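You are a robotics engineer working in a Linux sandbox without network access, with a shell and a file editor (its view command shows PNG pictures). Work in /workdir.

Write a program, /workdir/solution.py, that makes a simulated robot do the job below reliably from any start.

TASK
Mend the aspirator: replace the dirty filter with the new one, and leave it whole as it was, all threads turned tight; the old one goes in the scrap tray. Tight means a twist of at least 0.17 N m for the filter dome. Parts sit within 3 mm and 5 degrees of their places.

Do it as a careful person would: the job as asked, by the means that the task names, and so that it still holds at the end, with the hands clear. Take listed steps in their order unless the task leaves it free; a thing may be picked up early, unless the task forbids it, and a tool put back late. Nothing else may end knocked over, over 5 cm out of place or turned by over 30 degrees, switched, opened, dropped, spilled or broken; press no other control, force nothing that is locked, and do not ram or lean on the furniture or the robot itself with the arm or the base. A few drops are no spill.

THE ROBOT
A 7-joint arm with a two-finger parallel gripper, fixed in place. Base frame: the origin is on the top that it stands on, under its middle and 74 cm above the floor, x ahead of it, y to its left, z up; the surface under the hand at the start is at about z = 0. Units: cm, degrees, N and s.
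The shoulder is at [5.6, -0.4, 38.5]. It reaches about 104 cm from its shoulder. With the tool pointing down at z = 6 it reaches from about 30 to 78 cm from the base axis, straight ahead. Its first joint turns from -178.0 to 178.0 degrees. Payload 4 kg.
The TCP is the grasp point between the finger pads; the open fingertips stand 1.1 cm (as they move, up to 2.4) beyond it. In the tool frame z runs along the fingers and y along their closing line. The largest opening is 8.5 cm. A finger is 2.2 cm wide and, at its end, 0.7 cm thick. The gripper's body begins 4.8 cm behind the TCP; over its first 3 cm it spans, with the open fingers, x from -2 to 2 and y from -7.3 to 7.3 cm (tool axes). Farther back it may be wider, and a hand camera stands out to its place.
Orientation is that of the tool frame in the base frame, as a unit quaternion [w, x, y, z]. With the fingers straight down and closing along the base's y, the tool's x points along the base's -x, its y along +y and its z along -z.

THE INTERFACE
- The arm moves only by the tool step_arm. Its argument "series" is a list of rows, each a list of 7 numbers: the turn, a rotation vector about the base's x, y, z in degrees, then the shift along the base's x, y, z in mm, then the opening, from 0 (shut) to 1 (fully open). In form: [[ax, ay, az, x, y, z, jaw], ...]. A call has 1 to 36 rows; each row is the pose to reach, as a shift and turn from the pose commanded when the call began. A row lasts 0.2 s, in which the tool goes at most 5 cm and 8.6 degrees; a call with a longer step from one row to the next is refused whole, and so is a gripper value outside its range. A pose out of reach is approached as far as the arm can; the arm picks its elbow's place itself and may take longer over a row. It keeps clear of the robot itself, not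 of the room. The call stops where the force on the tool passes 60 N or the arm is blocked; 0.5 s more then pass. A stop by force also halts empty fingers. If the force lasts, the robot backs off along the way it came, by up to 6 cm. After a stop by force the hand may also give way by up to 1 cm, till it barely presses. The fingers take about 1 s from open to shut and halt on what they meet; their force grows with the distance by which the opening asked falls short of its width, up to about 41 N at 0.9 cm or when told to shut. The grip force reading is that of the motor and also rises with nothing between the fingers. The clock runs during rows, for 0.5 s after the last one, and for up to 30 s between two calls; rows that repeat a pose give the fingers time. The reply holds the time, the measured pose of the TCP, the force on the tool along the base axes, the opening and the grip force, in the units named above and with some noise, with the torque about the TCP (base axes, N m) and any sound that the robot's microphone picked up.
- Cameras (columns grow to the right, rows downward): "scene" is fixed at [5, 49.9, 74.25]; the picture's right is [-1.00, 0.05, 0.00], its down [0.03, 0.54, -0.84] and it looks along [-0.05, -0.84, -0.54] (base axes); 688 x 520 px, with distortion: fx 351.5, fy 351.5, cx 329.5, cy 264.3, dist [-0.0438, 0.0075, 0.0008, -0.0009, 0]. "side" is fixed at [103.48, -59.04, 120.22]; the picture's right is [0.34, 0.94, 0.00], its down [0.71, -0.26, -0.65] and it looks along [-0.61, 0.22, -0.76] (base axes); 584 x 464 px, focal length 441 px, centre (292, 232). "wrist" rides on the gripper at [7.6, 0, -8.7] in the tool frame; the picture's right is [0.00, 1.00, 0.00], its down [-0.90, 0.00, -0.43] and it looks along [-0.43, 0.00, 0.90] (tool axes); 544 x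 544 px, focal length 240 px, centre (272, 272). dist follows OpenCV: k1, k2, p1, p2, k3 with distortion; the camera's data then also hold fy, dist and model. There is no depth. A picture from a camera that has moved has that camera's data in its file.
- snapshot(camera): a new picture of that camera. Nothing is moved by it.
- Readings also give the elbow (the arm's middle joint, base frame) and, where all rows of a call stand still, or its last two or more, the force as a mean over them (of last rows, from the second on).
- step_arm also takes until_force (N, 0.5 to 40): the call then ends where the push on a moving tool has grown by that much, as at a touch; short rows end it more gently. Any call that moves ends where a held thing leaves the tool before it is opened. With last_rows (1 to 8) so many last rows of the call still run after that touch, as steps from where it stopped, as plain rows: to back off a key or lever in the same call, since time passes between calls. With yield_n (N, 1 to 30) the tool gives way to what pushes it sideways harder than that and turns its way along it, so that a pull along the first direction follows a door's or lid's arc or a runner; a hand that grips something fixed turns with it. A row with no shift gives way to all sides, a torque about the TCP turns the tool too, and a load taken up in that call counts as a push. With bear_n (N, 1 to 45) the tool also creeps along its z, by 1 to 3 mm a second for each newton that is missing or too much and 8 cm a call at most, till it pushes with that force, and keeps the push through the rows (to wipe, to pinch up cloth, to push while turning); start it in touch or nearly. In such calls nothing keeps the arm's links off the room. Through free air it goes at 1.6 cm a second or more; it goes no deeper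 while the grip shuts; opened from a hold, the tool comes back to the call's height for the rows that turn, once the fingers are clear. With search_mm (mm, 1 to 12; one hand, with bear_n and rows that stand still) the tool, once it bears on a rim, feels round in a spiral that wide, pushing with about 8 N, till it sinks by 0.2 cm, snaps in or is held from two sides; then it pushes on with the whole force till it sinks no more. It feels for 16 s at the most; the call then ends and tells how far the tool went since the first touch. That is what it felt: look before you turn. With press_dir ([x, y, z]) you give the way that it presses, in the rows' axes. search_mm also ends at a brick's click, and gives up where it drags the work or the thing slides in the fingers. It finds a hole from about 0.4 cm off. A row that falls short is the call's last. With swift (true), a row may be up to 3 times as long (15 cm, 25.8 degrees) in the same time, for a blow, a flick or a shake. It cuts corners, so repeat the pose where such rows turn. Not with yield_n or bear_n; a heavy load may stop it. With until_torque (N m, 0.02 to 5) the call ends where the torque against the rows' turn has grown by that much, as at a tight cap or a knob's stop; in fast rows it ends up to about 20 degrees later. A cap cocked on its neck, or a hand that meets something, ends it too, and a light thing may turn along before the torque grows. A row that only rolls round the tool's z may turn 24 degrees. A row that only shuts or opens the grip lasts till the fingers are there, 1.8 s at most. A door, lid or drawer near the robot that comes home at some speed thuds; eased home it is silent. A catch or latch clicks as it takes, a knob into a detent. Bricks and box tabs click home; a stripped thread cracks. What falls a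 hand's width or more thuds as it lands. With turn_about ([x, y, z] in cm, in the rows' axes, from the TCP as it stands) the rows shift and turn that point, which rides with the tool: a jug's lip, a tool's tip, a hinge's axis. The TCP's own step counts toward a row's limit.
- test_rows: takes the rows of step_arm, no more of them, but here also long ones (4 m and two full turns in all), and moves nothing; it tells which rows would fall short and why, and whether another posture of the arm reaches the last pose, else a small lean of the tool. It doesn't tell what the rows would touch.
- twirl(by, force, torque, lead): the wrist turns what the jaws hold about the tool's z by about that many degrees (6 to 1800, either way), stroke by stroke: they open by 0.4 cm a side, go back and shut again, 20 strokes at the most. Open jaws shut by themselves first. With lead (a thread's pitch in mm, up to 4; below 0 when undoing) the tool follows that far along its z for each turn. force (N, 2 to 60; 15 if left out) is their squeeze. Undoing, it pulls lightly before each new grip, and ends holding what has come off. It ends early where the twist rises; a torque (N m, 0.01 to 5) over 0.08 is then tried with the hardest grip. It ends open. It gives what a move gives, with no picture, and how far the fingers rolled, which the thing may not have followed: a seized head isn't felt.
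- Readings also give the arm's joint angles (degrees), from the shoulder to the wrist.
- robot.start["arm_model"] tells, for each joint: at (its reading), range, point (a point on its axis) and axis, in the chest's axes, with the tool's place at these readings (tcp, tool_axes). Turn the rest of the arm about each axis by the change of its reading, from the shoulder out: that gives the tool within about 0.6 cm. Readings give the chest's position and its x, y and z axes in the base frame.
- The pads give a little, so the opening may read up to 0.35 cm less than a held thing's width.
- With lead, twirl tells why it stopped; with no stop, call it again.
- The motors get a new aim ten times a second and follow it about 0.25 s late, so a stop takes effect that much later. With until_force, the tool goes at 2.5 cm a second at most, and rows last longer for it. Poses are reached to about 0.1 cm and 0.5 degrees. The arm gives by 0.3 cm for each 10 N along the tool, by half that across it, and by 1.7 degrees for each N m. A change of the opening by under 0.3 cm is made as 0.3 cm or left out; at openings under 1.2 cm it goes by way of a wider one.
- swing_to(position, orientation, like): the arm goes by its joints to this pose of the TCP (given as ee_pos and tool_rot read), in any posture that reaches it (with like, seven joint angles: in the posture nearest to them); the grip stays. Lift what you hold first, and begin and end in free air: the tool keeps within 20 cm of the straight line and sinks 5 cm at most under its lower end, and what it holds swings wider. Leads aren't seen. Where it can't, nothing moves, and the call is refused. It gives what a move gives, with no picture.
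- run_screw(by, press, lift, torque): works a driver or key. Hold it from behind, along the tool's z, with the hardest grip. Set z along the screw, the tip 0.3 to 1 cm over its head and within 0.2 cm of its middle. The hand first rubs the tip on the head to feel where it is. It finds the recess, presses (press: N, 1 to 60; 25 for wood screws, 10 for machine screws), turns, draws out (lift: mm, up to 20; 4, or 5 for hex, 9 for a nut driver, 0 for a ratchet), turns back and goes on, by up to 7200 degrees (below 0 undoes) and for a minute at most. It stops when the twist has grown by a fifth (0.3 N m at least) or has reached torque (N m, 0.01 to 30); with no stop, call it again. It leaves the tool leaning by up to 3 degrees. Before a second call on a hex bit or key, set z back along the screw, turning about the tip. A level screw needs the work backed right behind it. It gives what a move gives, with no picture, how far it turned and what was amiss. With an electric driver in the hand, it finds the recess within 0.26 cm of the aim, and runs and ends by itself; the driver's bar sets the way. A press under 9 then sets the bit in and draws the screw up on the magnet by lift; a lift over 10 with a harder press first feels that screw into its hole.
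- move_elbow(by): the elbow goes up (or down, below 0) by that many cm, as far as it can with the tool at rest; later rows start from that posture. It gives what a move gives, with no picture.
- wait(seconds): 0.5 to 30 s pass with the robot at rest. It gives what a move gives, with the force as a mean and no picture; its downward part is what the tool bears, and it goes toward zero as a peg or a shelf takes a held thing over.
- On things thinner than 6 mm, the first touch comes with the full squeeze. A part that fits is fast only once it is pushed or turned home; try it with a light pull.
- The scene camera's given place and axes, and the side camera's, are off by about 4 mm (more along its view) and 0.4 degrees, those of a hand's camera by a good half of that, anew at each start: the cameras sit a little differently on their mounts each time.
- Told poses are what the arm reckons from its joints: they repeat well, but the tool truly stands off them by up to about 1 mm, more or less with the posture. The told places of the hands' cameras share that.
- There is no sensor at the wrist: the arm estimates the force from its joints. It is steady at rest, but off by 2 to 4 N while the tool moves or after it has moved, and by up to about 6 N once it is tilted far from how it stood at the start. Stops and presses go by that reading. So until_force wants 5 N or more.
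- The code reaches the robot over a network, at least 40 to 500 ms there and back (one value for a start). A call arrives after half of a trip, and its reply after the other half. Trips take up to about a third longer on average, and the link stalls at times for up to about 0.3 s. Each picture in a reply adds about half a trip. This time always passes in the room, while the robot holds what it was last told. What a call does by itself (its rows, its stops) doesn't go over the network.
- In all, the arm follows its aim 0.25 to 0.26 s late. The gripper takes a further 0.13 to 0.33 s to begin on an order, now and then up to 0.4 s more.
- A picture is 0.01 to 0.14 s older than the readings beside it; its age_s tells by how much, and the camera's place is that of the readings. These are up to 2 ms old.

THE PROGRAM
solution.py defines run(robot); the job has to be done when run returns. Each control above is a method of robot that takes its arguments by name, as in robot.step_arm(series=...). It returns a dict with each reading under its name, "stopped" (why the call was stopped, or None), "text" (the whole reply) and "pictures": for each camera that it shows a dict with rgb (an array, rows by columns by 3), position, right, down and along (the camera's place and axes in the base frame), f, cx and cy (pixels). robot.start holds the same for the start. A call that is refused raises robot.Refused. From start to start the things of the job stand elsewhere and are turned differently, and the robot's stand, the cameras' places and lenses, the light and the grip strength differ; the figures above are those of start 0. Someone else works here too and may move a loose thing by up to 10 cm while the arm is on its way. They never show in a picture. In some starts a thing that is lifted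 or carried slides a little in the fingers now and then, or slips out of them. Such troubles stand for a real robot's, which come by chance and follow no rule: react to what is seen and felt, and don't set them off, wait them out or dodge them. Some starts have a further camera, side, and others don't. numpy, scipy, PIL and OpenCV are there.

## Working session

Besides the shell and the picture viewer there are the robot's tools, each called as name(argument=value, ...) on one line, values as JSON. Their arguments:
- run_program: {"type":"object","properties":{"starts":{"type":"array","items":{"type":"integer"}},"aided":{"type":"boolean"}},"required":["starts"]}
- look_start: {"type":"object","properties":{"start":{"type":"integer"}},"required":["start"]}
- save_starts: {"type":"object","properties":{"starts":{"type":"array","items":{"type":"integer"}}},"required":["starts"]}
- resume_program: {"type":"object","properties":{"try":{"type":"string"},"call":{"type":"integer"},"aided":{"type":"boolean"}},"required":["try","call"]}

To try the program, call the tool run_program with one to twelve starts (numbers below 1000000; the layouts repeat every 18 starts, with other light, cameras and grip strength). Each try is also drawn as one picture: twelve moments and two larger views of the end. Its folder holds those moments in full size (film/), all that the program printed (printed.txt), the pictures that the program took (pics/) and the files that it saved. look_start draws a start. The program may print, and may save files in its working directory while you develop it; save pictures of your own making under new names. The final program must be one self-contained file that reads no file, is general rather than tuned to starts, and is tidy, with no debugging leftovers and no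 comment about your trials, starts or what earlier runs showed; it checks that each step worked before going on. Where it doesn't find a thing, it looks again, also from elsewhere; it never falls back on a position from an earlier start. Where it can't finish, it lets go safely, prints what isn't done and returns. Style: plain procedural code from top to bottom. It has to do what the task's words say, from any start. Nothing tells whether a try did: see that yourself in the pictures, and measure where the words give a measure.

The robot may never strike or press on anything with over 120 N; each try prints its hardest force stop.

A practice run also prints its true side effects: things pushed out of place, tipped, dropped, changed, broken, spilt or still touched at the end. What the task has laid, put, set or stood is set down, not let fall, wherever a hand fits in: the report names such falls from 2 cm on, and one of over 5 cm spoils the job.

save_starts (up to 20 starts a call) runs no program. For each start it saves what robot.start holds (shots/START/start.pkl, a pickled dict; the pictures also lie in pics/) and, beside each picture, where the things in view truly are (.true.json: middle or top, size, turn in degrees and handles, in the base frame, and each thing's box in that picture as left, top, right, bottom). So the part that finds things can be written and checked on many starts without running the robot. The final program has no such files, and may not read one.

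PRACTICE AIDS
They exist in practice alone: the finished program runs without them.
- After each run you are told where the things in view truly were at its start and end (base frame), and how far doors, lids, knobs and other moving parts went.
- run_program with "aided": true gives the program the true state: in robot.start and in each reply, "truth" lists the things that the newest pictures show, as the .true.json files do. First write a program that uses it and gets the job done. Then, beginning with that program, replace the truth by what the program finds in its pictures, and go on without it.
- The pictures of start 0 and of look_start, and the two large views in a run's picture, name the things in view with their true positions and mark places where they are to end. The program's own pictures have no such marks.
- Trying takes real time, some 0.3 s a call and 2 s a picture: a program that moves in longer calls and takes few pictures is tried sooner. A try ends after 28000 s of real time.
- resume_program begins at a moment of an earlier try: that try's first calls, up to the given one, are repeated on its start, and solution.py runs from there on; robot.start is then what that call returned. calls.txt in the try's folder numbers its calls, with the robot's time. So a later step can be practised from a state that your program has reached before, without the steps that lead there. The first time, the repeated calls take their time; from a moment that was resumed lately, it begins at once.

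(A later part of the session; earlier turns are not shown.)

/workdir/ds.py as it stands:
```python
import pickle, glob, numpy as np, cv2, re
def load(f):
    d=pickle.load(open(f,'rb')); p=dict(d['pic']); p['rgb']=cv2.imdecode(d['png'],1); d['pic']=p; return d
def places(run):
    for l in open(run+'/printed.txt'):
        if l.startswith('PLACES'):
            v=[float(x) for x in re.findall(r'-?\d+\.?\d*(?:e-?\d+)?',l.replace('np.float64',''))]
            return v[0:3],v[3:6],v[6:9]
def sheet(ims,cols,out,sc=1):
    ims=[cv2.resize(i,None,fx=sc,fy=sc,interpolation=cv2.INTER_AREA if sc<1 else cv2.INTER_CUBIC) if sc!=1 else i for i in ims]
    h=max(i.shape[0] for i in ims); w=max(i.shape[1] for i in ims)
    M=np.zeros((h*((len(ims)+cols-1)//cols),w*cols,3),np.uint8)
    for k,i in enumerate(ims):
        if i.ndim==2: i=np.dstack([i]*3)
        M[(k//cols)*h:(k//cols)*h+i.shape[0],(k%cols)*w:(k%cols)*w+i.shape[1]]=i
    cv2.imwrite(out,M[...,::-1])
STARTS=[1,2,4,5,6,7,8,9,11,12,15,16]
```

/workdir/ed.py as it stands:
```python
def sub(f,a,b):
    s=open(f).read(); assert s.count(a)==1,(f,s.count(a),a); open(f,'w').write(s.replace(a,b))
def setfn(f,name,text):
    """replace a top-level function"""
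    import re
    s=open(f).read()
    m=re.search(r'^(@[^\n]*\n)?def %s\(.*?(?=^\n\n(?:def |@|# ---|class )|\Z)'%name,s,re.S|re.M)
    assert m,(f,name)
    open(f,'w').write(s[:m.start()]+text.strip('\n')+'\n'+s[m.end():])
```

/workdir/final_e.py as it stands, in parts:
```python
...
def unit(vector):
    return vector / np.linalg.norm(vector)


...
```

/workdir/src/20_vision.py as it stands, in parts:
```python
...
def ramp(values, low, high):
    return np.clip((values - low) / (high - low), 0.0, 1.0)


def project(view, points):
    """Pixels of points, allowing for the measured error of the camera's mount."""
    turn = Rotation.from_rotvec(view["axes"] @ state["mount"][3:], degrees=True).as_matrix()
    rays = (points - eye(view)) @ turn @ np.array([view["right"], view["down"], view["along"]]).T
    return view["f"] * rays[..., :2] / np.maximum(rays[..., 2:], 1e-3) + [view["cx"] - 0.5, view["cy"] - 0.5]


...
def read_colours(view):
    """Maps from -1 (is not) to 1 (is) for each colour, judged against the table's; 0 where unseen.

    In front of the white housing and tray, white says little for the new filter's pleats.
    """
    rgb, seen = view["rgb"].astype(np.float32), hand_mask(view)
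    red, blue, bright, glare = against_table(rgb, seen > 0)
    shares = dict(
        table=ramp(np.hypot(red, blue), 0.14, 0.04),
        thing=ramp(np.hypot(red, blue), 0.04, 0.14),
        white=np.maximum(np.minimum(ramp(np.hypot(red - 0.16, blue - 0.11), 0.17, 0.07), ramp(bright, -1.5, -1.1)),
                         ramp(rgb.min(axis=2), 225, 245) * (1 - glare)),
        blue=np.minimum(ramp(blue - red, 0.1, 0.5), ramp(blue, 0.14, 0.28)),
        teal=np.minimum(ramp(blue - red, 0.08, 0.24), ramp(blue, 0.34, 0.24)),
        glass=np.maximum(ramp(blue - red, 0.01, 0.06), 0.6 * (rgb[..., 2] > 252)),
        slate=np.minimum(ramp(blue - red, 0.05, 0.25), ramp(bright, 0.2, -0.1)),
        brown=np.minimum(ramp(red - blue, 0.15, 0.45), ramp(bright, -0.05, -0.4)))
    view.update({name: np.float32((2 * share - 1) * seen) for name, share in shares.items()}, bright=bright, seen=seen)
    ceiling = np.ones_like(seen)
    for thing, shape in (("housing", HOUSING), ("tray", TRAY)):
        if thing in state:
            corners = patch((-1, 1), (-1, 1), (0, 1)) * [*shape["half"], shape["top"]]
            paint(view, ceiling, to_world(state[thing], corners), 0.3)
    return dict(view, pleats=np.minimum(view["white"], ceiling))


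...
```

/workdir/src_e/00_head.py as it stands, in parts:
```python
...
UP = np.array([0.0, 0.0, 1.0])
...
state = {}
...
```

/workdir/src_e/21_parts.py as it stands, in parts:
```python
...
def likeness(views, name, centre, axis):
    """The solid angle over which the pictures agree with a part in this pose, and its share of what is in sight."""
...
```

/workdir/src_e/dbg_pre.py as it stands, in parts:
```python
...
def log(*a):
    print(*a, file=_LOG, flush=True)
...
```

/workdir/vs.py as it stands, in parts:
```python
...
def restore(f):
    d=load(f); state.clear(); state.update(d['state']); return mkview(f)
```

run_program(starts=[154,6098,6114,6042,6036,6127], aided=true)

```text
start 154: the program ran to its end; ended at 352 s after 130 calls; force stops 0; side effects: none; picture: runs/047_start154/film.png
truly, at the start (base frame, cm): aspirator middle [32.9, 48.6, 4.2], turned 93.0 degrees; new filter middle [30.5, 25.3, 2.3], turned 44.0 degrees; filter dome middle [32.0, 53.4, 9.1], turned 93.0 degrees; dirty filter middle [32.0, 53.4, 9.1], turned 93.0 degrees; scrap tray top [28.3, 70.9, 0.4], turned 66.0 degrees; filter leaflet middle [7.2, 57.8, 13.3], turned 89.0 degrees; scrap tray middle [28.3, 70.9, 1.4], turned 66.0 degrees; filter board middle [28.9, 30.1, 0.5], turned 66.0 degrees
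truly, at the end (base frame, cm): aspirator middle [32.9, 48.6, 4.2], turned 93.0 degrees; new filter middle [32.0, 53.3, 9.1], turned -128.0 degrees; filter dome middle [47.3, 52.8, 3.3], turned -100.0 degrees; dirty filter middle [28.4, 71.4, 2.5], turned 105.0 degrees; scrap tray top [28.3, 70.9, 0.4], turned 66.0 degrees; filter leaflet middle [7.2, 57.8, 13.3], turned 89.0 degrees; filter board middle [28.9, 30.1, 0.5], turned 66.0 degrees; scrap tray middle [28.3, 70.9, 1.4], turned 66.0 degrees
Stopped, as the new filter is nowhere to be seen. Not done: pressing the new filter on; screwing the dome tight; taking the hand clear.

start 6098: the program ran to its end; ended at 175 s after 86 calls; force stops 0; side effects: none; picture: runs/047_start6098/film.png
truly, at the start (base frame, cm): aspirator middle [35.7, 48.6, 4.2], turned 97.0 degrees; new filter middle [33.5, 30.5, 2.3], turned -135.0 degrees; filter dome middle [34.6, 53.3, 9.1], turned 97.0 degrees; dirty filter middle [34.6, 53.3, 9.1], turned 97.0 degrees; scrap tray top [32.4, 70.1, 0.4], turned 64.0 degrees; filter board middle [32.2, 26.1, 0.5], turned 107.0 degrees
truly, at the end (base frame, cm): aspirator middle [35.7, 48.6, 4.2], turned 97.0 degrees; new filter middle [49.4, 33.7, 2.1], turned -131.0 degrees; filter dome middle [34.6, 53.3, 9.1], turned 97.0 degrees; dirty filter middle [34.6, 53.3, 9.1], turned 97.0 degrees; scrap tray top [32.4, 70.1, 0.4], turned 64.0 degrees
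Stopped, as the new filter is nowhere to be seen. Not done: standing the new filter ready; taking the dome off; putting the dirty filter in the scrap tray; pressing the new filter on; screwing the dome tight; taking the hand clear.

start 6114: the program ran to its end; ended at 403 s after 123 calls; force stops 0; side effects: none; picture: runs/047_start6114/film.png
truly, at the start (base frame, cm): aspirator middle [31.3, 49.0, 4.2], turned 82.0 degrees; new filter middle [33.5, 32.8, 2.3], turned -98.0 degrees; filter dome middle [31.4, 53.9, 9.1], turned 82.0 degrees; dirty filter middle [31.4, 53.9, 9.1], turned 82.0 degrees; scrap tray top [30.7, 68.9, 0.4], turned 88.0 degrees; filter board middle [30.2, 31.1, 0.5], turned 101.0 degrees; filter leaflet middle [6.7, 56.8, 13.3], turned 84.0 degrees
truly, at the end (base frame, cm): aspirator middle [31.2, 49.0, 4.2], turned 83.0 degrees; new filter middle [31.2, 53.9, 9.1], turned -115.0 degrees; filter dome middle [31.2, 53.9, 9.1], turned -96.0 degrees; dirty filter middle [31.0, 69.3, 2.5], turned 88.0 degrees; scrap tray top [30.7, 68.9, 0.4], turned 88.0 degrees; filter leaflet middle [6.7, 56.8, 13.3], turned 84.0 degrees; scrap tray middle [30.7, 68.9, 1.4], turned 88.0 degrees; filter board middle [30.2, 31.1, 0.5], turned 101.0 degrees
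The new filter is in, the dome is tight and the dirty filter is in the scrap tray.

start 6042: the program ran to its end; ended at 348 s after 111 calls; force stops 0; side effects: none; picture: runs/047_start6042/film.png
truly, at the start (base frame, cm): aspirator middle [31.3, 49.0, 4.2], turned 82.0 degrees; new filter middle [33.5, 32.8, 2.3], turned -98.0 degrees; filter dome middle [31.4, 53.9, 9.1], turned 82.0 degrees; dirty filter middle [31.4, 53.9, 9.1], turned 82.0 degrees; scrap tray top [30.7, 68.9, 0.4], turned 88.0 degrees
truly, at the end (base frame, cm): aspirator middle [31.3, 49.0, 4.2], turned 82.0 degrees; new filter middle [31.4, 53.9, 9.1], turned -102.0 degrees; filter dome middle [31.4, 53.9, 9.1], turned -89.0 degrees; dirty filter middle [30.7, 68.9, 2.5], turned 86.0 degrees; scrap tray top [30.7, 68.9, 0.4], turned 88.0 degrees; filter leaflet middle [6.7, 56.8, 13.3], turned 84.0 degrees; scrap tray middle [30.7, 68.9, 1.4], turned 88.0 degrees; filter board middle [30.2, 31.1, 0.5], turned 101.0 degrees
The new filter is in, the dome is tight and the dirty filter is in the scrap tray.

start 6036: the program ran to its end; ended at 420 s after 142 calls; force stops 0; side effects: none; picture: runs/047_start6036/film.png
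truly, at the start (base frame, cm): aspirator middle [6.4, -60.3, 4.2], turned -42.0 degrees; new filter middle [1.1, -36.6, 2.3], turned 21.0 degrees; filter dome middle [10.4, -63.1, 9.1], turned -42.0 degrees; dirty filter middle [10.4, -63.1, 9.1], turned -42.0 degrees; scrap tray top [30.1, -71.0, 0.4], turned -79.0 degrees; filter leaflet middle [34.2, -44.8, 13.3], turned -52.0 degrees; filter board middle [-0.4, -39.2, 0.5], turned -39.0 degrees; scrap tray middle [30.1, -71.0, 1.4], turned -79.0 degrees
truly, at the end (base frame, cm): aspirator middle [6.5, -60.2, 4.2], turned -42.0 degrees; new filter middle [10.5, -63.0, 9.1], turned 83.0 degrees; filter dome middle [10.5, -63.0, 9.1], turned -47.0 degrees; dirty filter middle [30.2, -71.4, 2.5], turned -29.0 degrees; scrap tray top [30.1, -71.0, 0.4], turned -79.0 degrees; filter leaflet middle [34.2, -44.8, 13.3], turned -52.0 degrees; scrap tray middle [30.1, -71.0, 1.4], turned -79.0 degrees; filter board middle [-0.4, -39.2, 0.5], turned -39.0 degrees
The new filter is in, the dome is tight and the dirty filter is in the scrap tray.

start 6127: the program ran to its end; ended at 371 s after 118 calls; force stops 0; side effects: none; picture: runs/047_start6127/film.png
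truly, at the start (base frame, cm): aspirator middle [13.3, -57.0, 4.2], turned -39.0 degrees; new filter middle [9.1, -44.0, 1.4], turned -28.0 degrees; filter dome middle [17.4, -59.6, 9.1], turned -39.0 degrees; dirty filter middle [17.4, -59.6, 9.1], turned -39.0 degrees; scrap tray top [30.5, -71.8, 0.4], turned -62.0 degrees; filter board middle [-0.4, -44.2, 0.5], turned -38.0 degrees; filter leaflet middle [37.4, -50.4, 13.3], turned -40.0 degrees; scrap tray middle [30.5, -71.8, 1.4], turned -62.0 degrees
truly, at the end (base frame, cm): aspirator middle [13.5, -56.9, 4.2], turned -38.0 degrees; new filter middle [17.6, -59.4, 9.1], turned -55.0 degrees; filter dome middle [17.6, -59.4, 9.1], turned -35.0 degrees; dirty filter middle [30.6, -72.2, 2.5], turned -31.0 degrees; scrap tray top [30.5, -71.8, 0.4], turned -62.0 degrees; filter leaflet middle [37.4, -50.4, 13.3], turned -40.0 degrees; scrap tray middle [30.5, -71.8, 1.4], turned -62.0 degrees; filter board middle [-0.4, -44.2, 0.5], turned -38.0 degrees
The new filter is in, the dome is tight and the dirty filter is in the scrap tray.
```

```bash
cd /workdir; for r in 154 6098; do python ev.py runs/047_start$r | cut -c1-400; grep -E "SNAP|fit_part (hover|fit_new|check|scrap)|# (inspect|likely|fit_outline|bore|aside)|RAISED" runs/047_start$r/log.txt | sed -E 's/ \[\(.*//' | cut -c1-125 | awk '/SNAP/{printf "\n%s %s",$3,substr($4,6,22);next}{printf " %s",substr($0,4)}' | sed -n '7,30p' | cut -c1-230; done
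```

```text
047_start154 insp tw-730 t11.13 snap@20 fit_new_filter ! Lost new filter inspNone inspNone inspNone inspNone inspNone inspNone inspNone fit_new_filter ! Stuck the new filter is nowhere to be seen
6 survey<persist  fit_outline () -> ([32.29, 48.61, 92.76], 0.91) [0.14, 0.33, -0.07, 0.11, -0.27, 0.0]
7 overview<round_housing  likely_spots (new filter) -> ([32.5, 25.5, 1.8]) 
8 look_at<inspect<find<s  likely_spots (new filter) -> ([31.8, 24.8, 1.8]) 
9 look_at<inspect<find<s
10 look_at<inspect<find<s  bore_darkness () -> -0.00   bore_darkness () -> 0.66   inspect (new filter) -> ([30.52, 25.33, 2.21], [-0.97, 0.25, -0.05]) 
11 hover<take<stand_up<re  fit_part hover new filter ([30.6, 25.3, 2.21], [-0.97, 0.25, -0.05], 0.81)  aside_pose () -> ([43.46, 31.42, 2.92], arr) 
12 hover<take<stand_up<re  fit_part hover new filter ([43.59, 31.8, 1.4], [0.76, 0.64, 0.0], 0.74)  aside_pose () -> ([47.08, 34.46, 2.65], arr) 
13 hover<ready_new_filter  fit_part hover new filter ([48.34, 35.42, 2.1], [0.0, 0.0, 1.0], 0.75)  bore_darkness () -> 0.02 
14 overview<unscrew_dome<
15 over_seat<unscrew_dome  fit_outline () -> ([32.34, 48.57, 92.78], 0.54)   aside_pose () -> ([47.31, 52.75, 4.31], arr) 
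16 overview<round_housing  fit_outline () -> ([28.39, 70.8, 64.75], 0.99) 
17 over_seat<scrap_dirty_  fit_outline () -> ([32.35, 48.56, 92.78], 0.54) 
18 hover<take<scrap_dirty  fit_part hover dirty filter ([32.02, 53.41, 9.1], [0.0, 0.0, 1.0], 0.64)
19 over_tray<scrap_dirty_  fit_outline () -> ([28.25, 70.9, 64.86], 0.50) 
20 scrap_dirty_filter<per  fit_part scrap_dirty_filter dirty filter ([28.39, 71.23, 2.5], [0.04, 0.11, 0.99], 0.80)  fit_outline () -> ([28.22, 70.92, 64.99], 0.85) 
21 hover<take<lower_onto_  fit_part hover new filter ([48.33, 35.42, 2.1], [0.0, 0.0, 1.0], 0.75)  bore_darkness () -> 0.01 
22 over_seat<lower_onto_s  fit_outline () -> ([32.31, 48.45, 92.75], 0.53)   fit_part check_hold new filter ([32.17, 53.45, 15.38], [-0.0, -0.0, 1.0], 0.51)
23 fit_new_filter<persist  fit_part fit_new_filter new filter ([32.09, 53.37, 9.1], [0.0, 0.0, 1.0], -0.59)  fit_new_filter RAISED Lost new filter
24 overview<round_housing  likely_spots (new filter) -> () 
25 overview<round_housing  likely_spots (new filter) -> ([32.5, 53.5, 7.4]) 
26 look_at<inspect<find<s  likely_spots (new filter) -> ([31.8, 52.1, 7.4])   inspect (new filter) -> None 
27 overview<round_housing  likely_spots (new filter) -> () 
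28 overview<round_housing  likely_spots (new filter) -> ([31.8, 53.5, 7.4]) 
29 look_at<inspect<find<s  likely_spots (new filter) -> ([31.1, 52.1, 7.4])   inspect (new filter) -> None 
047_start6098 insp ready_new_filter ! Lost new filter inspNone inspNone inspNone inspNone inspNone inspNone inspNone inspNone ready_new_filter ! Stuck the new filter is nowhere to be seen
6 survey<persist  fit_outline () -> ([35.11, 48.46, 96.7], 1.03) [-0.07, -0.03, -0.28, -0.09, 0.2, -0.0]
7 overview<round_housing  likely_spots (new filter) -> ([35.3, 31.1, 1.8]) 
8 look_at<inspect<find<s  likely_spots (new filter) -> ([35.3, 30.4, 1.8]) 
9 look_at<inspect<find<s
10 look_at<inspect<find<s  bore_darkness () -> 0.21   bore_darkness () -> 0.01   inspect (new filter) -> ([33.43, 30.52, 2.21], [-0.92, -0.38, 0.01]) 
11 hover<take<stand_up<re  fit_part hover new filter ([33.51, 30.56, 2.21], [-0.92, -0.38, 0.01], 0.58)  aside_pose () -> ([22.25, 39.8, 2.9], arr) 
12 hover<take<stand_up<re  fit_part hover new filter ([22.52, 39.72, 1.4], [0.37, 0.93, 0.0], 0.85)  aside_pose () -> ([48.31, 32.81, 2.68], arr) 
13 hover<ready_new_filter  fit_part hover new filter ([49.43, 33.6, 2.1], [0.0, 0.0, 1.0], 0.33)  ready_new_filter RAISED Lost new filter
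14 overview<round_housing  likely_spots (new filter) -> ([49.3, 34.6, 1.8]) 
15 look_at<inspect<find<s  likely_spots (new filter) -> ([49.3, 33.2, 1.8])   inspect (new filter) -> None 
16 overview<round_housing  likely_spots (new filter) -> ([49.3, 34.6, 1.8]) 
17 look_at<inspect<find<s  likely_spots (new filter) -> ([48.6, 33.2, 1.8])   inspect (new filter) -> None 
18 overview<round_housing  likely_spots (new filter) -> ([48.6, 35.3, 1.8]) 
19 look_at<inspect<find<s  likely_spots (new filter) -> ([49.3, 33.9, 1.8])   inspect (new filter) -> None 
20 overview<round_housing  likely_spots (new filter) -> ([48.6, 33.2, 1.8]) 
21 look_at<inspect<find<s  likely_spots (new filter) -> ([49.3, 33.2, 1.8])   inspect (new filter) -> None 
22 overview<round_housing  likely_spots (new filter) -> ([49.3, 34.6, 1.8]) 
23 look_at<inspect<find<s  likely_spots (new filter) -> ([49.3, 33.2, 1.8])   inspect (new filter) -> None 
24 overview<round_housing  likely_spots (new filter) -> ([49.3, 34.6, 1.8]) 
25 look_at<inspect<find<s  likely_spots (new filter) -> ([49.3, 33.2, 1.8])   inspect (new filter) -> None 
26 overview<round_housing  likely_spots (new filter) -> ([50.0, 33.2, 1.8]) 
27 look_at<inspect<find<s  likely_spots (new filter) -> ([49.3, 32.5, 1.8])   inspect (new filter) -> None 
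28 overview<round_housing  likely_spots (new filter) -> ([49.3, 33.9, 1.8]) 
29 look_at<inspect<find<s  likely_spots (new filter) -> ([49.3, 32.5, 1.8])   inspect (new filter) -> None 
```

```bash
cd /workdir; tail -n +31 vs.py | head -20; cat > t44.py <<'E'
from vs import *
ims=[];ims2=[]
for f in ('047_start154/snap_023','047_start154/snap_026','047_start154/snap_013','047_start6098/snap_013','047_start6098/snap_015','047_start6098/snap_009'):
    v=restore('runs/%s.pkl'%f); c=np.array(v['truth']['new filter']['centre'])
    u,w=project(v,c).astype(int); sl=np.s_[max(w-50,0):w+50,max(u-50,0):u+50]
    ims.append(v['rgb'][sl]); ims2.append(np.uint8(127+127*np.dstack([v['pleats'],v['table'],v['blue']]))[sl])
    p=project(v,c+2.1*UP).astype(int); print(f,np.round(state['table tint'],2),v['rgb'][p[1],p[0]],round(likeness([v],'new filter',c,UP)[1],2))
sheet(ims+ims2,6,'tmp.png',2)
E
python t44.py
```

```text
    return im[w+600-R:w+600+R,u+600-R:u+600+R]
def calib(s):
    fresh(); run=f'runs/011_start{s}'; H,T,L=places(run)
    vs_=[mkview(f'{run}/snap_00{k}.pkl') for k in (1,3,4,5,6)]
    state['housing'],q=fit_outline(vs_, HOUSING, np.array(H),True); state['leaflet']=np.array(L); state['tray']=np.array(T)
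    return vs_
def restore(f):
    d=load(f); state.clear(); state.update(d['state']); return mkview(f)
047_start154/snap_023 [-0.12 -0.21] [165 251 254] -0.62
047_start154/snap_026 [-0.12 -0.21] [195 254 254] -0.91
047_start154/snap_013 [-0.12 -0.21] [149 230 255] 0.74
047_start6098/snap_013 [-0.22 -0.08] [128 221 255] 0.29
047_start6098/snap_015 [-0.22 -0.08] [150 240 255] -0.75
047_start6098/snap_009 [-0.22 -0.08] [242 251 251] -0.5
```

View /workdir/tmp.png

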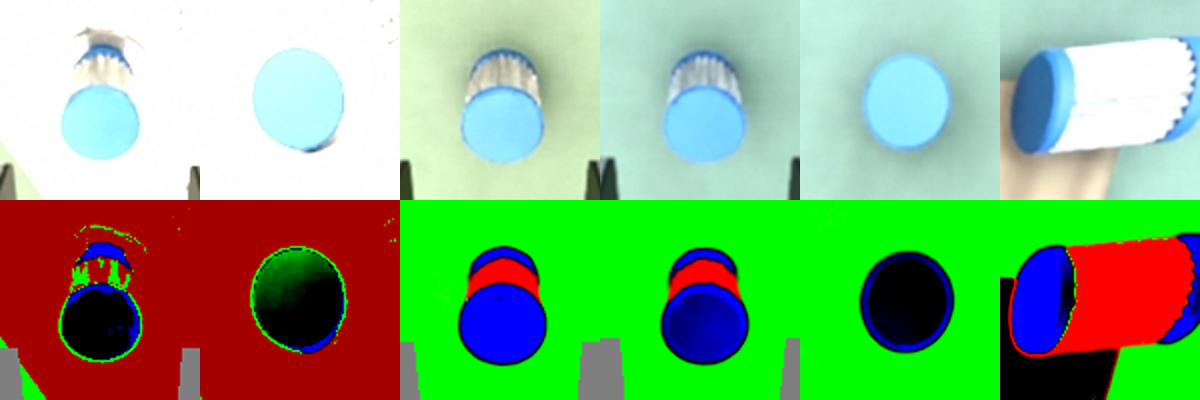

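```bash
cd /workdir; python - <<'E'
from ed import *
sub('src/20_vision.py','''        blue=np.minimum(ramp(blue - red, 0.1, 0.5), ramp(blue, 0.14, 0.28)),
''','''        blue=np.maximum(np.minimum(ramp(blue - red, 0.1, 0.5), ramp(blue, 0.14, 0.28)),
                        ramp(rgb[..., 2], 244, 252) * ramp(rgb[..., 2] - rgb[..., 0], 35, 65)),
''')
E
cat > t45.py <<'E'
# part fits on recorded close pictures at raised and lowered exposure
from vs import *
import vs,sys,collections,re
np.set_printoptions(suppress=True,linewidth=160)
old={}; exec(open('final_e.py').read(),old)
R=collections.defaultdict(list); _load=load
runs=sorted(glob.glob('runs/02[89]*')+glob.glob('runs/03[3-8]*')+glob.glob('runs/047*'))[int(sys.argv[1])::2]
for run in runs:
    if not glob.glob(run+'/log.txt'): continue
    snap=None
    for l in open(run+'/log.txt'):
        w=l.split()
        if len(w)>3 and w[1]=='SNAP': snap='%s/snap_%03d.pkl'%(run,int(w[2]))
        m=re.match(r'  # fit_part (hover|fit_new_filter|check_hold|scrap_dirty_filter) (\w+ \w+) \((\[.*?\]), (\[.*?\]), (.*)\)',l)
        if not m: continue
        c,a=np.array(eval(m[3])),unit(np.array(eval(m[4]))); v=restore(snap); t=v['truth'].get(m[2])
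        if not t or np.linalg.norm(c-t['centre'])>.5: continue
        row=[]
        for g in ((1,1,1),(.7,.7,.7),(1.25,1.25,1.25),(1.15,1.25,1.38),(1.45,1.45,1.45)) if '047' not in run else [(1,1,1)]*5:
            b={q:v[q] for q in('position','right','down','along','f','cx','cy','tcp','axes','opening')}; b['rgb']=np.uint8(np.clip(v['rgb']*np.array(g),0,255))
            t0=state['table tint']; state['table tint']=t0+np.log([g[0]/g[1],g[2]/g[1]])
            old['state'].clear(); old['state'].update(state)
            row+=[likeness([old['read_colours'](dict(b))],m[2],c,a)[1],likeness([read_colours(dict(b))],m[2],c,a)[1]]; state['table tint']=t0
        R[(m[1][:8],m[2]) if '047' not in run else ('bright',m[2])].append(row)
print('old/new at gain 1, .7, 1.25, 1.25 bluish, 1.45: min then 20th percentile')
for k,r in sorted(R.items()): print(k,len(r),np.round(np.min(r,0),2),np.round(np.percentile(r,20,0),2))
E
python t45.py 0 > a0.txt & python t45.py 1 > a1.txt; wait; cat a0.txt; tail -n +2 a1.txt
```

```text
old/new at gain 1, .7, 1.25, 1.25 bluish, 1.45: min then 20th percentile
('bright', 'dirty filter') 6 [0.6 0.6 0.6 0.6 0.6 0.6 0.6 0.6 0.6 0.6] [0.64 0.63 0.64 0.63 0.64 0.63 0.64 0.63 0.64 0.63]
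('bright', 'filter dome') 4 [0.54 0.54 0.54 0.54 0.54 0.54 0.54 0.54 0.54 0.54] [0.55 0.55 0.55 0.55 0.55 0.55 0.55 0.55 0.55 0.55]
('bright', 'new filter') 16 [0.01 0.41 0.01 0.41 0.01 0.41 0.01 0.41 0.01 0.41] [0.55 0.56 0.55 0.56 0.55 0.56 0.55 0.56 0.55 0.56]
('check_ho', 'filter dome') 15 [0.52 0.52 0.5  0.5  0.56 0.53 0.55 0.55 0.56 0.21] [0.53 0.53 0.53 0.53 0.58 0.57 0.57 0.56 0.57 0.54]
('check_ho', 'new filter') 13 [0.52 0.52 0.52 0.52 0.52 0.52 0.51 0.51 0.51 0.51] [0.54 0.54 0.54 0.54 0.54 0.54 0.53 0.54 0.53 0.53]
('fit_new_', 'new filter') 12 [ 0.61  0.61  0.61  0.61  0.57  0.61  0.12  0.62 -0.39  0.56] [ 0.62  0.62  0.62  0.62  0.61  0.62  0.31  0.64 -0.04  0.62]
('hover', 'dirty filter') 15 [0.53 0.53 0.51 0.51 0.53 0.53 0.51 0.51 0.45 0.51] [0.6  0.6  0.59 0.59 0.6  0.6  0.6  0.6  0.6  0.6 ]
('hover', 'filter dome') 19 [0.7  0.64 0.68 0.68 0.51 0.29 0.63 0.34 0.26 0.44] [0.74 0.73 0.72 0.72 0.74 0.72 0.69 0.7  0.69 0.6 ]
('hover', 'new filter') 53 [ 0.58  0.64  0.57  0.57 -0.62  0.68 -0.63  0.68 -0.53  0.29] [0.74 0.74 0.73 0.73 0.74 0.74 0.69 0.73 0.61 0.73]
('scrap_di', 'dirty filter') 9 [0.77 0.77 0.76 0.76 0.77 0.77 0.75 0.75 0.77 0.77] [0.8  0.8  0.79 0.79 0.8  0.8  0.77 0.77 0.79 0.79]
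('bright', 'dirty filter') 4 [0.62 0.62 0.62 0.62 0.62 0.62 0.62 0.62 0.62 0.62] [0.63 0.63 0.63 0.63 0.63 0.63 0.63 0.63 0.63 0.63]
('bright', 'filter dome') 5 [0.47 0.47 0.47 0.47 0.47 0.47 0.47 0.47 0.47 0.47] [0.55 0.55 0.55 0.55 0.55 0.55 0.55 0.55 0.55 0.55]
('bright', 'new filter') 15 [0.26 0.58 0.26 0.58 0.26 0.58 0.26 0.58 0.26 0.58] [0.63 0.65 0.63 0.65 0.63 0.65 0.63 0.65 0.63 0.65]
('check_ho', 'filter dome') 13 [0.48 0.48 0.47 0.47 0.51 0.49 0.47 0.47 0.51 0.44] [0.58 0.58 0.55 0.55 0.56 0.56 0.52 0.52 0.54 0.5 ]
('check_ho', 'new filter') 15 [0.52 0.52 0.52 0.52 0.52 0.52 0.51 0.52 0.5  0.52] [0.53 0.53 0.53 0.53 0.53 0.53 0.52 0.54 0.52 0.53]
('fit_new_', 'new filter') 12 [ 0.57  0.6   0.57  0.57 -0.58  0.57 -0.66  0.59 -0.65  0.56] [0.62 0.62 0.61 0.61 0.6  0.62 0.55 0.64 0.24 0.61]
('hover', 'dirty filter') 15 [0.52 0.52 0.51 0.51 0.51 0.51 0.51 0.51 0.5  0.5 ] [0.56 0.56 0.55 0.55 0.56 0.56 0.55 0.55 0.55 0.55]
('hover', 'filter dome') 15 [0.58 0.58 0.57 0.57 0.59 0.59 0.56 0.56 0.45 0.17] [0.7  0.7  0.68 0.68 0.7  0.65 0.65 0.63 0.6  0.53]
('hover', 'new filter') 55 [ 0.56  0.56  0.56  0.56 -0.4   0.57 -0.59  0.43 -0.5   0.57] [0.71 0.71 0.71 0.71 0.7  0.72 0.43 0.71 0.05 0.73]
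('scrap_di', 'dirty filter') 8 [0.72 0.72 0.71 0.71 0.71 0.71 0.7  0.7  0.69 0.68] [0.74 0.74 0.73 0.73 0.73 0.73 0.71 0.71 0.7  0.71]
```

```bash
cd /workdir; ls; wc -l src/*.py; cat build.sh; cat src/20_vision.py
```

```text
__pycache__
a.png
a.txt
a0.txt
a1.txt
b.png
b.txt
base_e.py
build.sh
dirty.pkl
ds.py
ed.py
ev.py
ex.py
ex1.py
ex2.py
ex3.py
ex4.py
ex5.py
ex6.py
final_a.py
final_b.py
final_c.py
final_d.py
final_e.py
fz.py
fz_a.txt
fz_b.txt
geo.py
ik.py
kin.py
lay.py
layouts.pkl
lg.sh
lib.py
lint.py
m_scene0.png
m_scene1.png
m_scene2.png
m_side0.png
m_side1.png
m_side2.png
m_wrist0.png
m_wrist1.png
m_wrist2.png
mc.py
mont.py
moves.pkl
pics
runs
sh2.sh
shots
show.sh
solution.py
src
src_bak_a
src_bak_b
src_e
start0
summ.py
t1.py
t10.py
t11.py
t12.py
t13.py
t14.py
t15.py
t16.py
t17.py
t18.py
t19.py
t2.py
t20.py
t21.py
t22.py
t23.py
t24.py
t25.py
t26.py
t27.py
t28.py
t28_0.txt
t28_1.txt
t29.py
t3.py
t30.py
t31.py
t32.py
t33.py
t34.py
t35.py
t36.py
t37.py
t38.py
t39.py
t4.py
t40.py
t41.py
t42.py
t43.py
t44.py
t45.py
t5.py
t6.py
t7.py
t8.py
t9.py
tmp.png
vs.py
   61 src/00_head.py
  293 src/10_motion.py
  223 src/20_vision.py
  146 src/21_parts.py
  141 src/30_find.py
  212 src/40_handle.py
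  237 src/50_job.py
   17 src/dbg_drop.py
   19 src/dbg_drop2.py
   19 src/dbg_drop3.py
   33 src/dbg_post.py
   34 src/dbg_pre.py
   42 src/exp_a.py
   37 src/exp_b.py
   51 src/exp_c.py
   42 src/exp_d.py
   70 src/exp_e.py
   23 src/exp_f.py
   17 src/exp_g.py
 1717 total
#!/bin/bash
# build.sh [final | extra debug files]
cd /workdir
if [ "$1" = final ]; then cat src/[0-9]*.py > solution.py; else cat src/[0-9]*.py src/dbg_pre.py src/dbg_post.py "$@" > solution.py; fi
python -m py_compile solution.py && wc -l solution.py


# ---------------------------------------------------------------- pictures

def ramp(values, low, high):
    return np.clip((values - low) / (high - low), 0.0, 1.0)


def project(view, points):
    """Pixels of points, allowing for the measured error of the camera's mount."""
    turn = Rotation.from_rotvec(view["axes"] @ state["mount"][3:], degrees=True).as_matrix()
    rays = (points - eye(view)) @ turn @ np.array([view["right"], view["down"], view["along"]]).T
    return view["f"] * rays[..., :2] / np.maximum(rays[..., 2:], 1e-3) + [view["cx"] - 0.5, view["cy"] - 0.5]


def eye(view):
    return view["position"] + view["axes"] @ state["mount"][:3]


def sample(image, pixels):
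    """An image's values at any array of pixels; 0 outside of it."""
    return map_coordinates(image, [pixels[..., 1], pixels[..., 0]], order=1)


def paint(view, image, corners, value):
    """Fill the part of an image that a convex body with these corners covers."""
    if ((corners - eye(view)) @ view["along"]).min() > 2:
        cv2.fillConvexPoly(image, cv2.convexHull(np.int32(project(view, corners))), value)


def hand_mask(view):
    """1 where the picture shows the room, 0 where the hand is in the way."""
    mask = np.ones(view["rgb"].shape[:2], np.float32)
    gap, tip = view["opening"] / 2, fingertip(view["opening"])
    for side in (-1, 1):
        outline = [(1.25, gap - 0.1, tip + 0.2), (1.25, gap + 1.0, tip + 0.2), (1.4, gap + 1.7, tip - 2.5),
                   (2.1, gap + 3.2, tip - 5.0), (2.1, gap - 0.1, tip - 5.0)]
        corners = np.array([(x * front, y * side, z) for x, y, z in outline for front in (-1, 1)])
        pixels = project(view, corners @ view["axes"].T + view["tcp"])
        cv2.fillConvexPoly(mask, cv2.convexHull(np.int32(np.round(pixels))), 0.0)
    mask[int(project(view, view["tcp"] + view["axes"] @ [2.0, 0, -4.2])[1]):] = 0.0
    return mask


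def against_table(rgb, seen):
    """Each pixel's red, blue and brightness as logs against the table's, and whether it is glare on the table.

    Where the camera's green is at its limit, the table's tint may have faded by any amount.
    """
    light = np.log(cv2.GaussianBlur(rgb, (0, 0), 0.6) + 8.0)
    tint, clipped = light[..., [0, 2]] - light[..., [1]], ramp(rgb[..., 1], 244, 252)
    green = (tint.sum(axis=2) < -0.16) & (tint[..., 0] < 0) & (light[..., 1] > 4.2) & seen
    if green.sum() > 20000 and (green & (clipped == 0)).sum() > 2000:
        state.setdefault("table tint", np.median(tint[green & (clipped == 0)], axis=0))
    table_tint = state.get("table tint", TABLE_TINT)
    near = (np.linalg.norm(tint - table_tint, axis=2) < 0.06) & (clipped == 0) & seen
    if near.sum() > 5000:
        table_tint = np.median(tint[near], axis=0)
    least = rgb.min(axis=2)
    ceiling = min(1.3 * np.median(least[green]), 254) if green.any() else 0
    glare = clipped * ramp(least, ceiling, ceiling - 8)
    tint -= table_tint + glare[..., None] * (np.clip(tint, table_tint, 0) - table_tint)
    table = near | (glare > 0.5) & seen
    bright = light[..., 1] - np.median(light[..., 1][table if table.sum() > 5000 else seen])
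    return tint[..., 0], tint[..., 1], bright, glare


def read_colours(view):
    """Maps from -1 (is not) to 1 (is) for each colour, judged against the table's; 0 where unseen.

    In front of the white housing and tray, white says little for the new filter's pleats.
    """
    rgb, seen = view["rgb"].astype(np.float32), hand_mask(view)
    red, blue, bright, glare = against_table(rgb, seen > 0)
    shares = dict(
        table=ramp(np.hypot(red, blue), 0.14, 0.04),
        thing=ramp(np.hypot(red, blue), 0.04, 0.14),
        white=np.maximum(np.minimum(ramp(np.hypot(red - 0.16, blue - 0.11), 0.17, 0.07), ramp(bright, -1.5, -1.1)),
                         ramp(rgb.min(axis=2), 225, 245) * (1 - glare)),
        blue=np.maximum(np.minimum(ramp(blue - red, 0.1, 0.5), ramp(blue, 0.14, 0.28)),
                        ramp(rgb[..., 2], 244, 252) * ramp(rgb[..., 2] - rgb[..., 0], 35, 65)),
        teal=np.minimum(ramp(blue - red, 0.08, 0.24), ramp(blue, 0.34, 0.24)),
        glass=np.maximum(ramp(blue - red, 0.01, 0.06), 0.6 * (rgb[..., 2] > 252)),
        slate=np.minimum(ramp(blue - red, 0.05, 0.25), ramp(bright, 0.2, -0.1)),
        brown=np.minimum(ramp(red - blue, 0.15, 0.45), ramp(bright, -0.05, -0.4)))
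    view.update({name: np.float32((2 * share - 1) * seen) for name, share in shares.items()}, bright=bright, seen=seen)
    ceiling = np.ones_like(seen)
    for thing, shape in (("housing", HOUSING), ("tray", TRAY)):
        if thing in state:
            corners = patch((-1, 1), (-1, 1), (0, 1)) * [*shape["half"], shape["top"]]
            paint(view, ceiling, to_world(state[thing], corners), 0.3)
    return dict(view, pleats=np.minimum(view["white"], ceiling))


def look():
    picture = state["robot"].snapshot(camera="wrist")["pictures"]["wrist"]
    view = {key: np.asarray(value) for key, value in picture.items()}
    return read_colours(dict(view, tcp=state["tcp"], axes=state["axes"], opening=state["reply"]["grip_width"]))


# ---------------------------------------------------------------- the things that stand still

def rounded(half, radius, z, count=7):
    """Points round a rectangle with round corners."""
    inner = np.array(half) - radius
    return np.array([np.r_[np.sign(level(quarter + 45)[:2]) * inner, z] + radius * level(quarter + turn)
                     for quarter in (0, 90, 180, 270) for turn in np.linspace(0, 90, count)])


def patch(xs, ys, zs):
    return np.array(list(itertools.product(xs, ys, zs)), float)


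def frame(half, z):
    """Points along the four sides of a rectangle."""
    steps = np.linspace(-0.8, 0.8, 7)
    return np.vstack([patch(half[0] * steps, (-half[1], half[1]), [z]),
                      patch((-half[0], half[0]), half[1] * steps, [z])])


def best_place(view, marks, places):
    """The place (x, y, yaw) at which the marks (points, colour) best have their colours, and how well they do."""
    nearby = patch(*[np.linspace(-1, 1, 5)] * 3) * [1.5, 1.5, 8.0]
    for scale in (1.0, 0.5, 0.25, 0.0):
        cos, sin = np.cos(np.radians(places[:, 2:])), np.sin(np.radians(places[:, 2:]))
        scores, in_sight = np.zeros((2, len(places)))
        for points, colour in marks:
            x, y, z = points.T
            spots = [places[:, :1] + cos * x - sin * y, places[:, 1:2] + sin * x + cos * y, z + 0 * cos]
            pixels = project(view, np.stack(spots, axis=-1))
            scores += sample(view[colour], pixels).mean(axis=1)
            in_sight += 0.3 + 0.7 * sample(view["seen"], pixels).mean(axis=1)
        best = np.argmax(scores)
        places = places[best] + scale * nearby
    return places[0], scores[best] / in_sight[best]


def within_reach(step, z):
    spots = patch(np.arange(-90, 96, step), np.arange(-90, 90, step), [z])
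    return spots[np.abs(np.linalg.norm(spots[:, :2] - SHOULDER[:2], axis=1) - 55) < 35]


def white_places(view, z):
    """Places, turned every way, wherever the picture shows white."""
    spots = within_reach(1.5, z)
    spots = spots[sample(view["white"], project(view, spots)) > 0]
    return np.array([(x, y, yaw) for x, y, _ in spots for yaw in range(0, 180, 15)] or [(0.0, 0.0, 0.0)])


def spot_housing(view):
    """The housing's rough place, with its x toward the dome, which is darker than the gauge."""
    top = HOUSING["top"]
    marks = [(np.vstack([frame((9.0, 5.0), top), patch((-6, -3, 0, 3, 6), (-3.5, 3.5), [top])]), "white"),
             (frame((11.2, 7.2), top), "table")]
    place, score = best_place(view, marks, white_places(view, top))
    ends = [to_world(place, patch(side * np.arange(3.8, 6, 0.5), (-1, 0, 1), (7, 9, 11))) for side in (1, -1)]
    shades = [sample(np.log(view["rgb"].min(axis=2) + 8.0), project(view, end)).mean() for end in ends]
    return place + [0, 0, 180 * (shades[0] > shades[1])], score


def spot_tray(view):
    top = TRAY["top"]
    marks = [(patch(np.linspace(-4.5, 4.5, 6), np.linspace(-3, 3, 4), [TRAY["floor"]]), "white"),
             (frame((6.0, 4.5), top), "thing"), (frame((7.3, 5.8), top), "table")]
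    places = white_places(view, top)
    apart = box_distance(places * [1, 1, 0], state["housing"], HOUSING["half"], 1) > 2
    return best_place(view, marks, places[apart] if apart.any() else places)


def on_face(xs, zs):
    """Points of the leaflet's leaning face."""
    return np.array([(x, LEAFLET["slope"] * z - LEAFLET["half"][1], z) for x in xs for z in zs])


def spot_leaflet(view):
    along = np.arange(-20, 21, 2.5)
    marks = [(np.vstack([on_face(along, (0.7, 4)), on_face((-20.2, 20.2), range(1, 26, 2))]), "white"),
             (np.vstack([on_face(along, [0.0]) - [0, 1, 0], on_face((-22, 22), range(1, 14, 2))]), "table")]
    behind = patch(np.arange(-24, 25, 2), np.arange(14, 40, 1.5), np.arange(-40, 41, 5))
    places = np.c_[to_world(state["housing"], behind)[:, :2], state["housing"][2] + behind[:, 2]]
    return best_place(view, marks, places)


def outline(view, shape, place):
    return project(view, to_world(place, np.vstack([rounded(*ring) for ring in shape["rings"]])))


def table_edges(view, expected, reach):
    """Pixels and outward normals where a thing meets the table, sought this far from its expected outline."""
    hull = cv2.convexHull(np.float32(expected))[:, 0].astype(float)
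    sides = np.roll(hull, -1, axis=0) - hull
    lengths = np.linalg.norm(sides, axis=1)
    stations = np.linspace(0, lengths.sum(), 200, endpoint=False)
    side = np.searchsorted(np.cumsum(lengths), stations, side="right")
    along = sides[side] / lengths[side, None]
    pixels = hull[side] + along * (stations - (np.cumsum(lengths) - lengths)[side])[:, None]
    normals = along[:, ::-1] * [1, -1]
    offsets = np.arange(-reach, reach + 0.1, 0.5)
    profiles = sample(view["table"], pixels[:, None] + normals[:, None] * offsets[:, None])
    clean = (profiles[:, 0] < -0.8) & (profiles[:, -1] > 0.8)
    return (pixels - normals * 0.25 * profiles.sum(axis=1, keepdims=True))[clean], normals[clean]


def fit_outline(views, shape, place, calibrate=False):
    """The exact place of the housing or the tray, and the share of its shorter sides that was found there.

    With calibrate, views from several sides also give the error of the camera's mount.
    """
    def misfit(guess, edges):
        if calibrate:
            state["mount"] = guess[4:]
        gaps = [(normals @ outline(view, shape, guess[:3]).T).max(axis=1) + guess[3] - (normals * pixels).sum(axis=1)
                for view, (pixels, normals) in zip(views, edges)]
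        return np.concatenate([*gaps, (guess - start) * stiffness[:len(guess)]])

    guess = start = np.r_[place, 1.0, np.zeros(6 if calibrate else 0)]
    stiffness = np.array([0.01, 0.01, 0.01, 1, 5, 5, 5, 40, 40, 40])
    for reach in (12, 7, 4):
        edges = [table_edges(view, outline(view, shape, guess[:3]), reach) for view in views]
        guess = least_squares(misfit, guess, args=(edges,), loss="soft_l1", f_scale=0.5).x
    normals = np.vstack([normals for _, normals in edges])
    normals = normals[np.abs(misfit(guess, edges)[:len(normals)]) < 1.0]
    return guess[:3], np.linalg.eigvalsh(normals.T @ normals)[0] / (75 * len(views))
```

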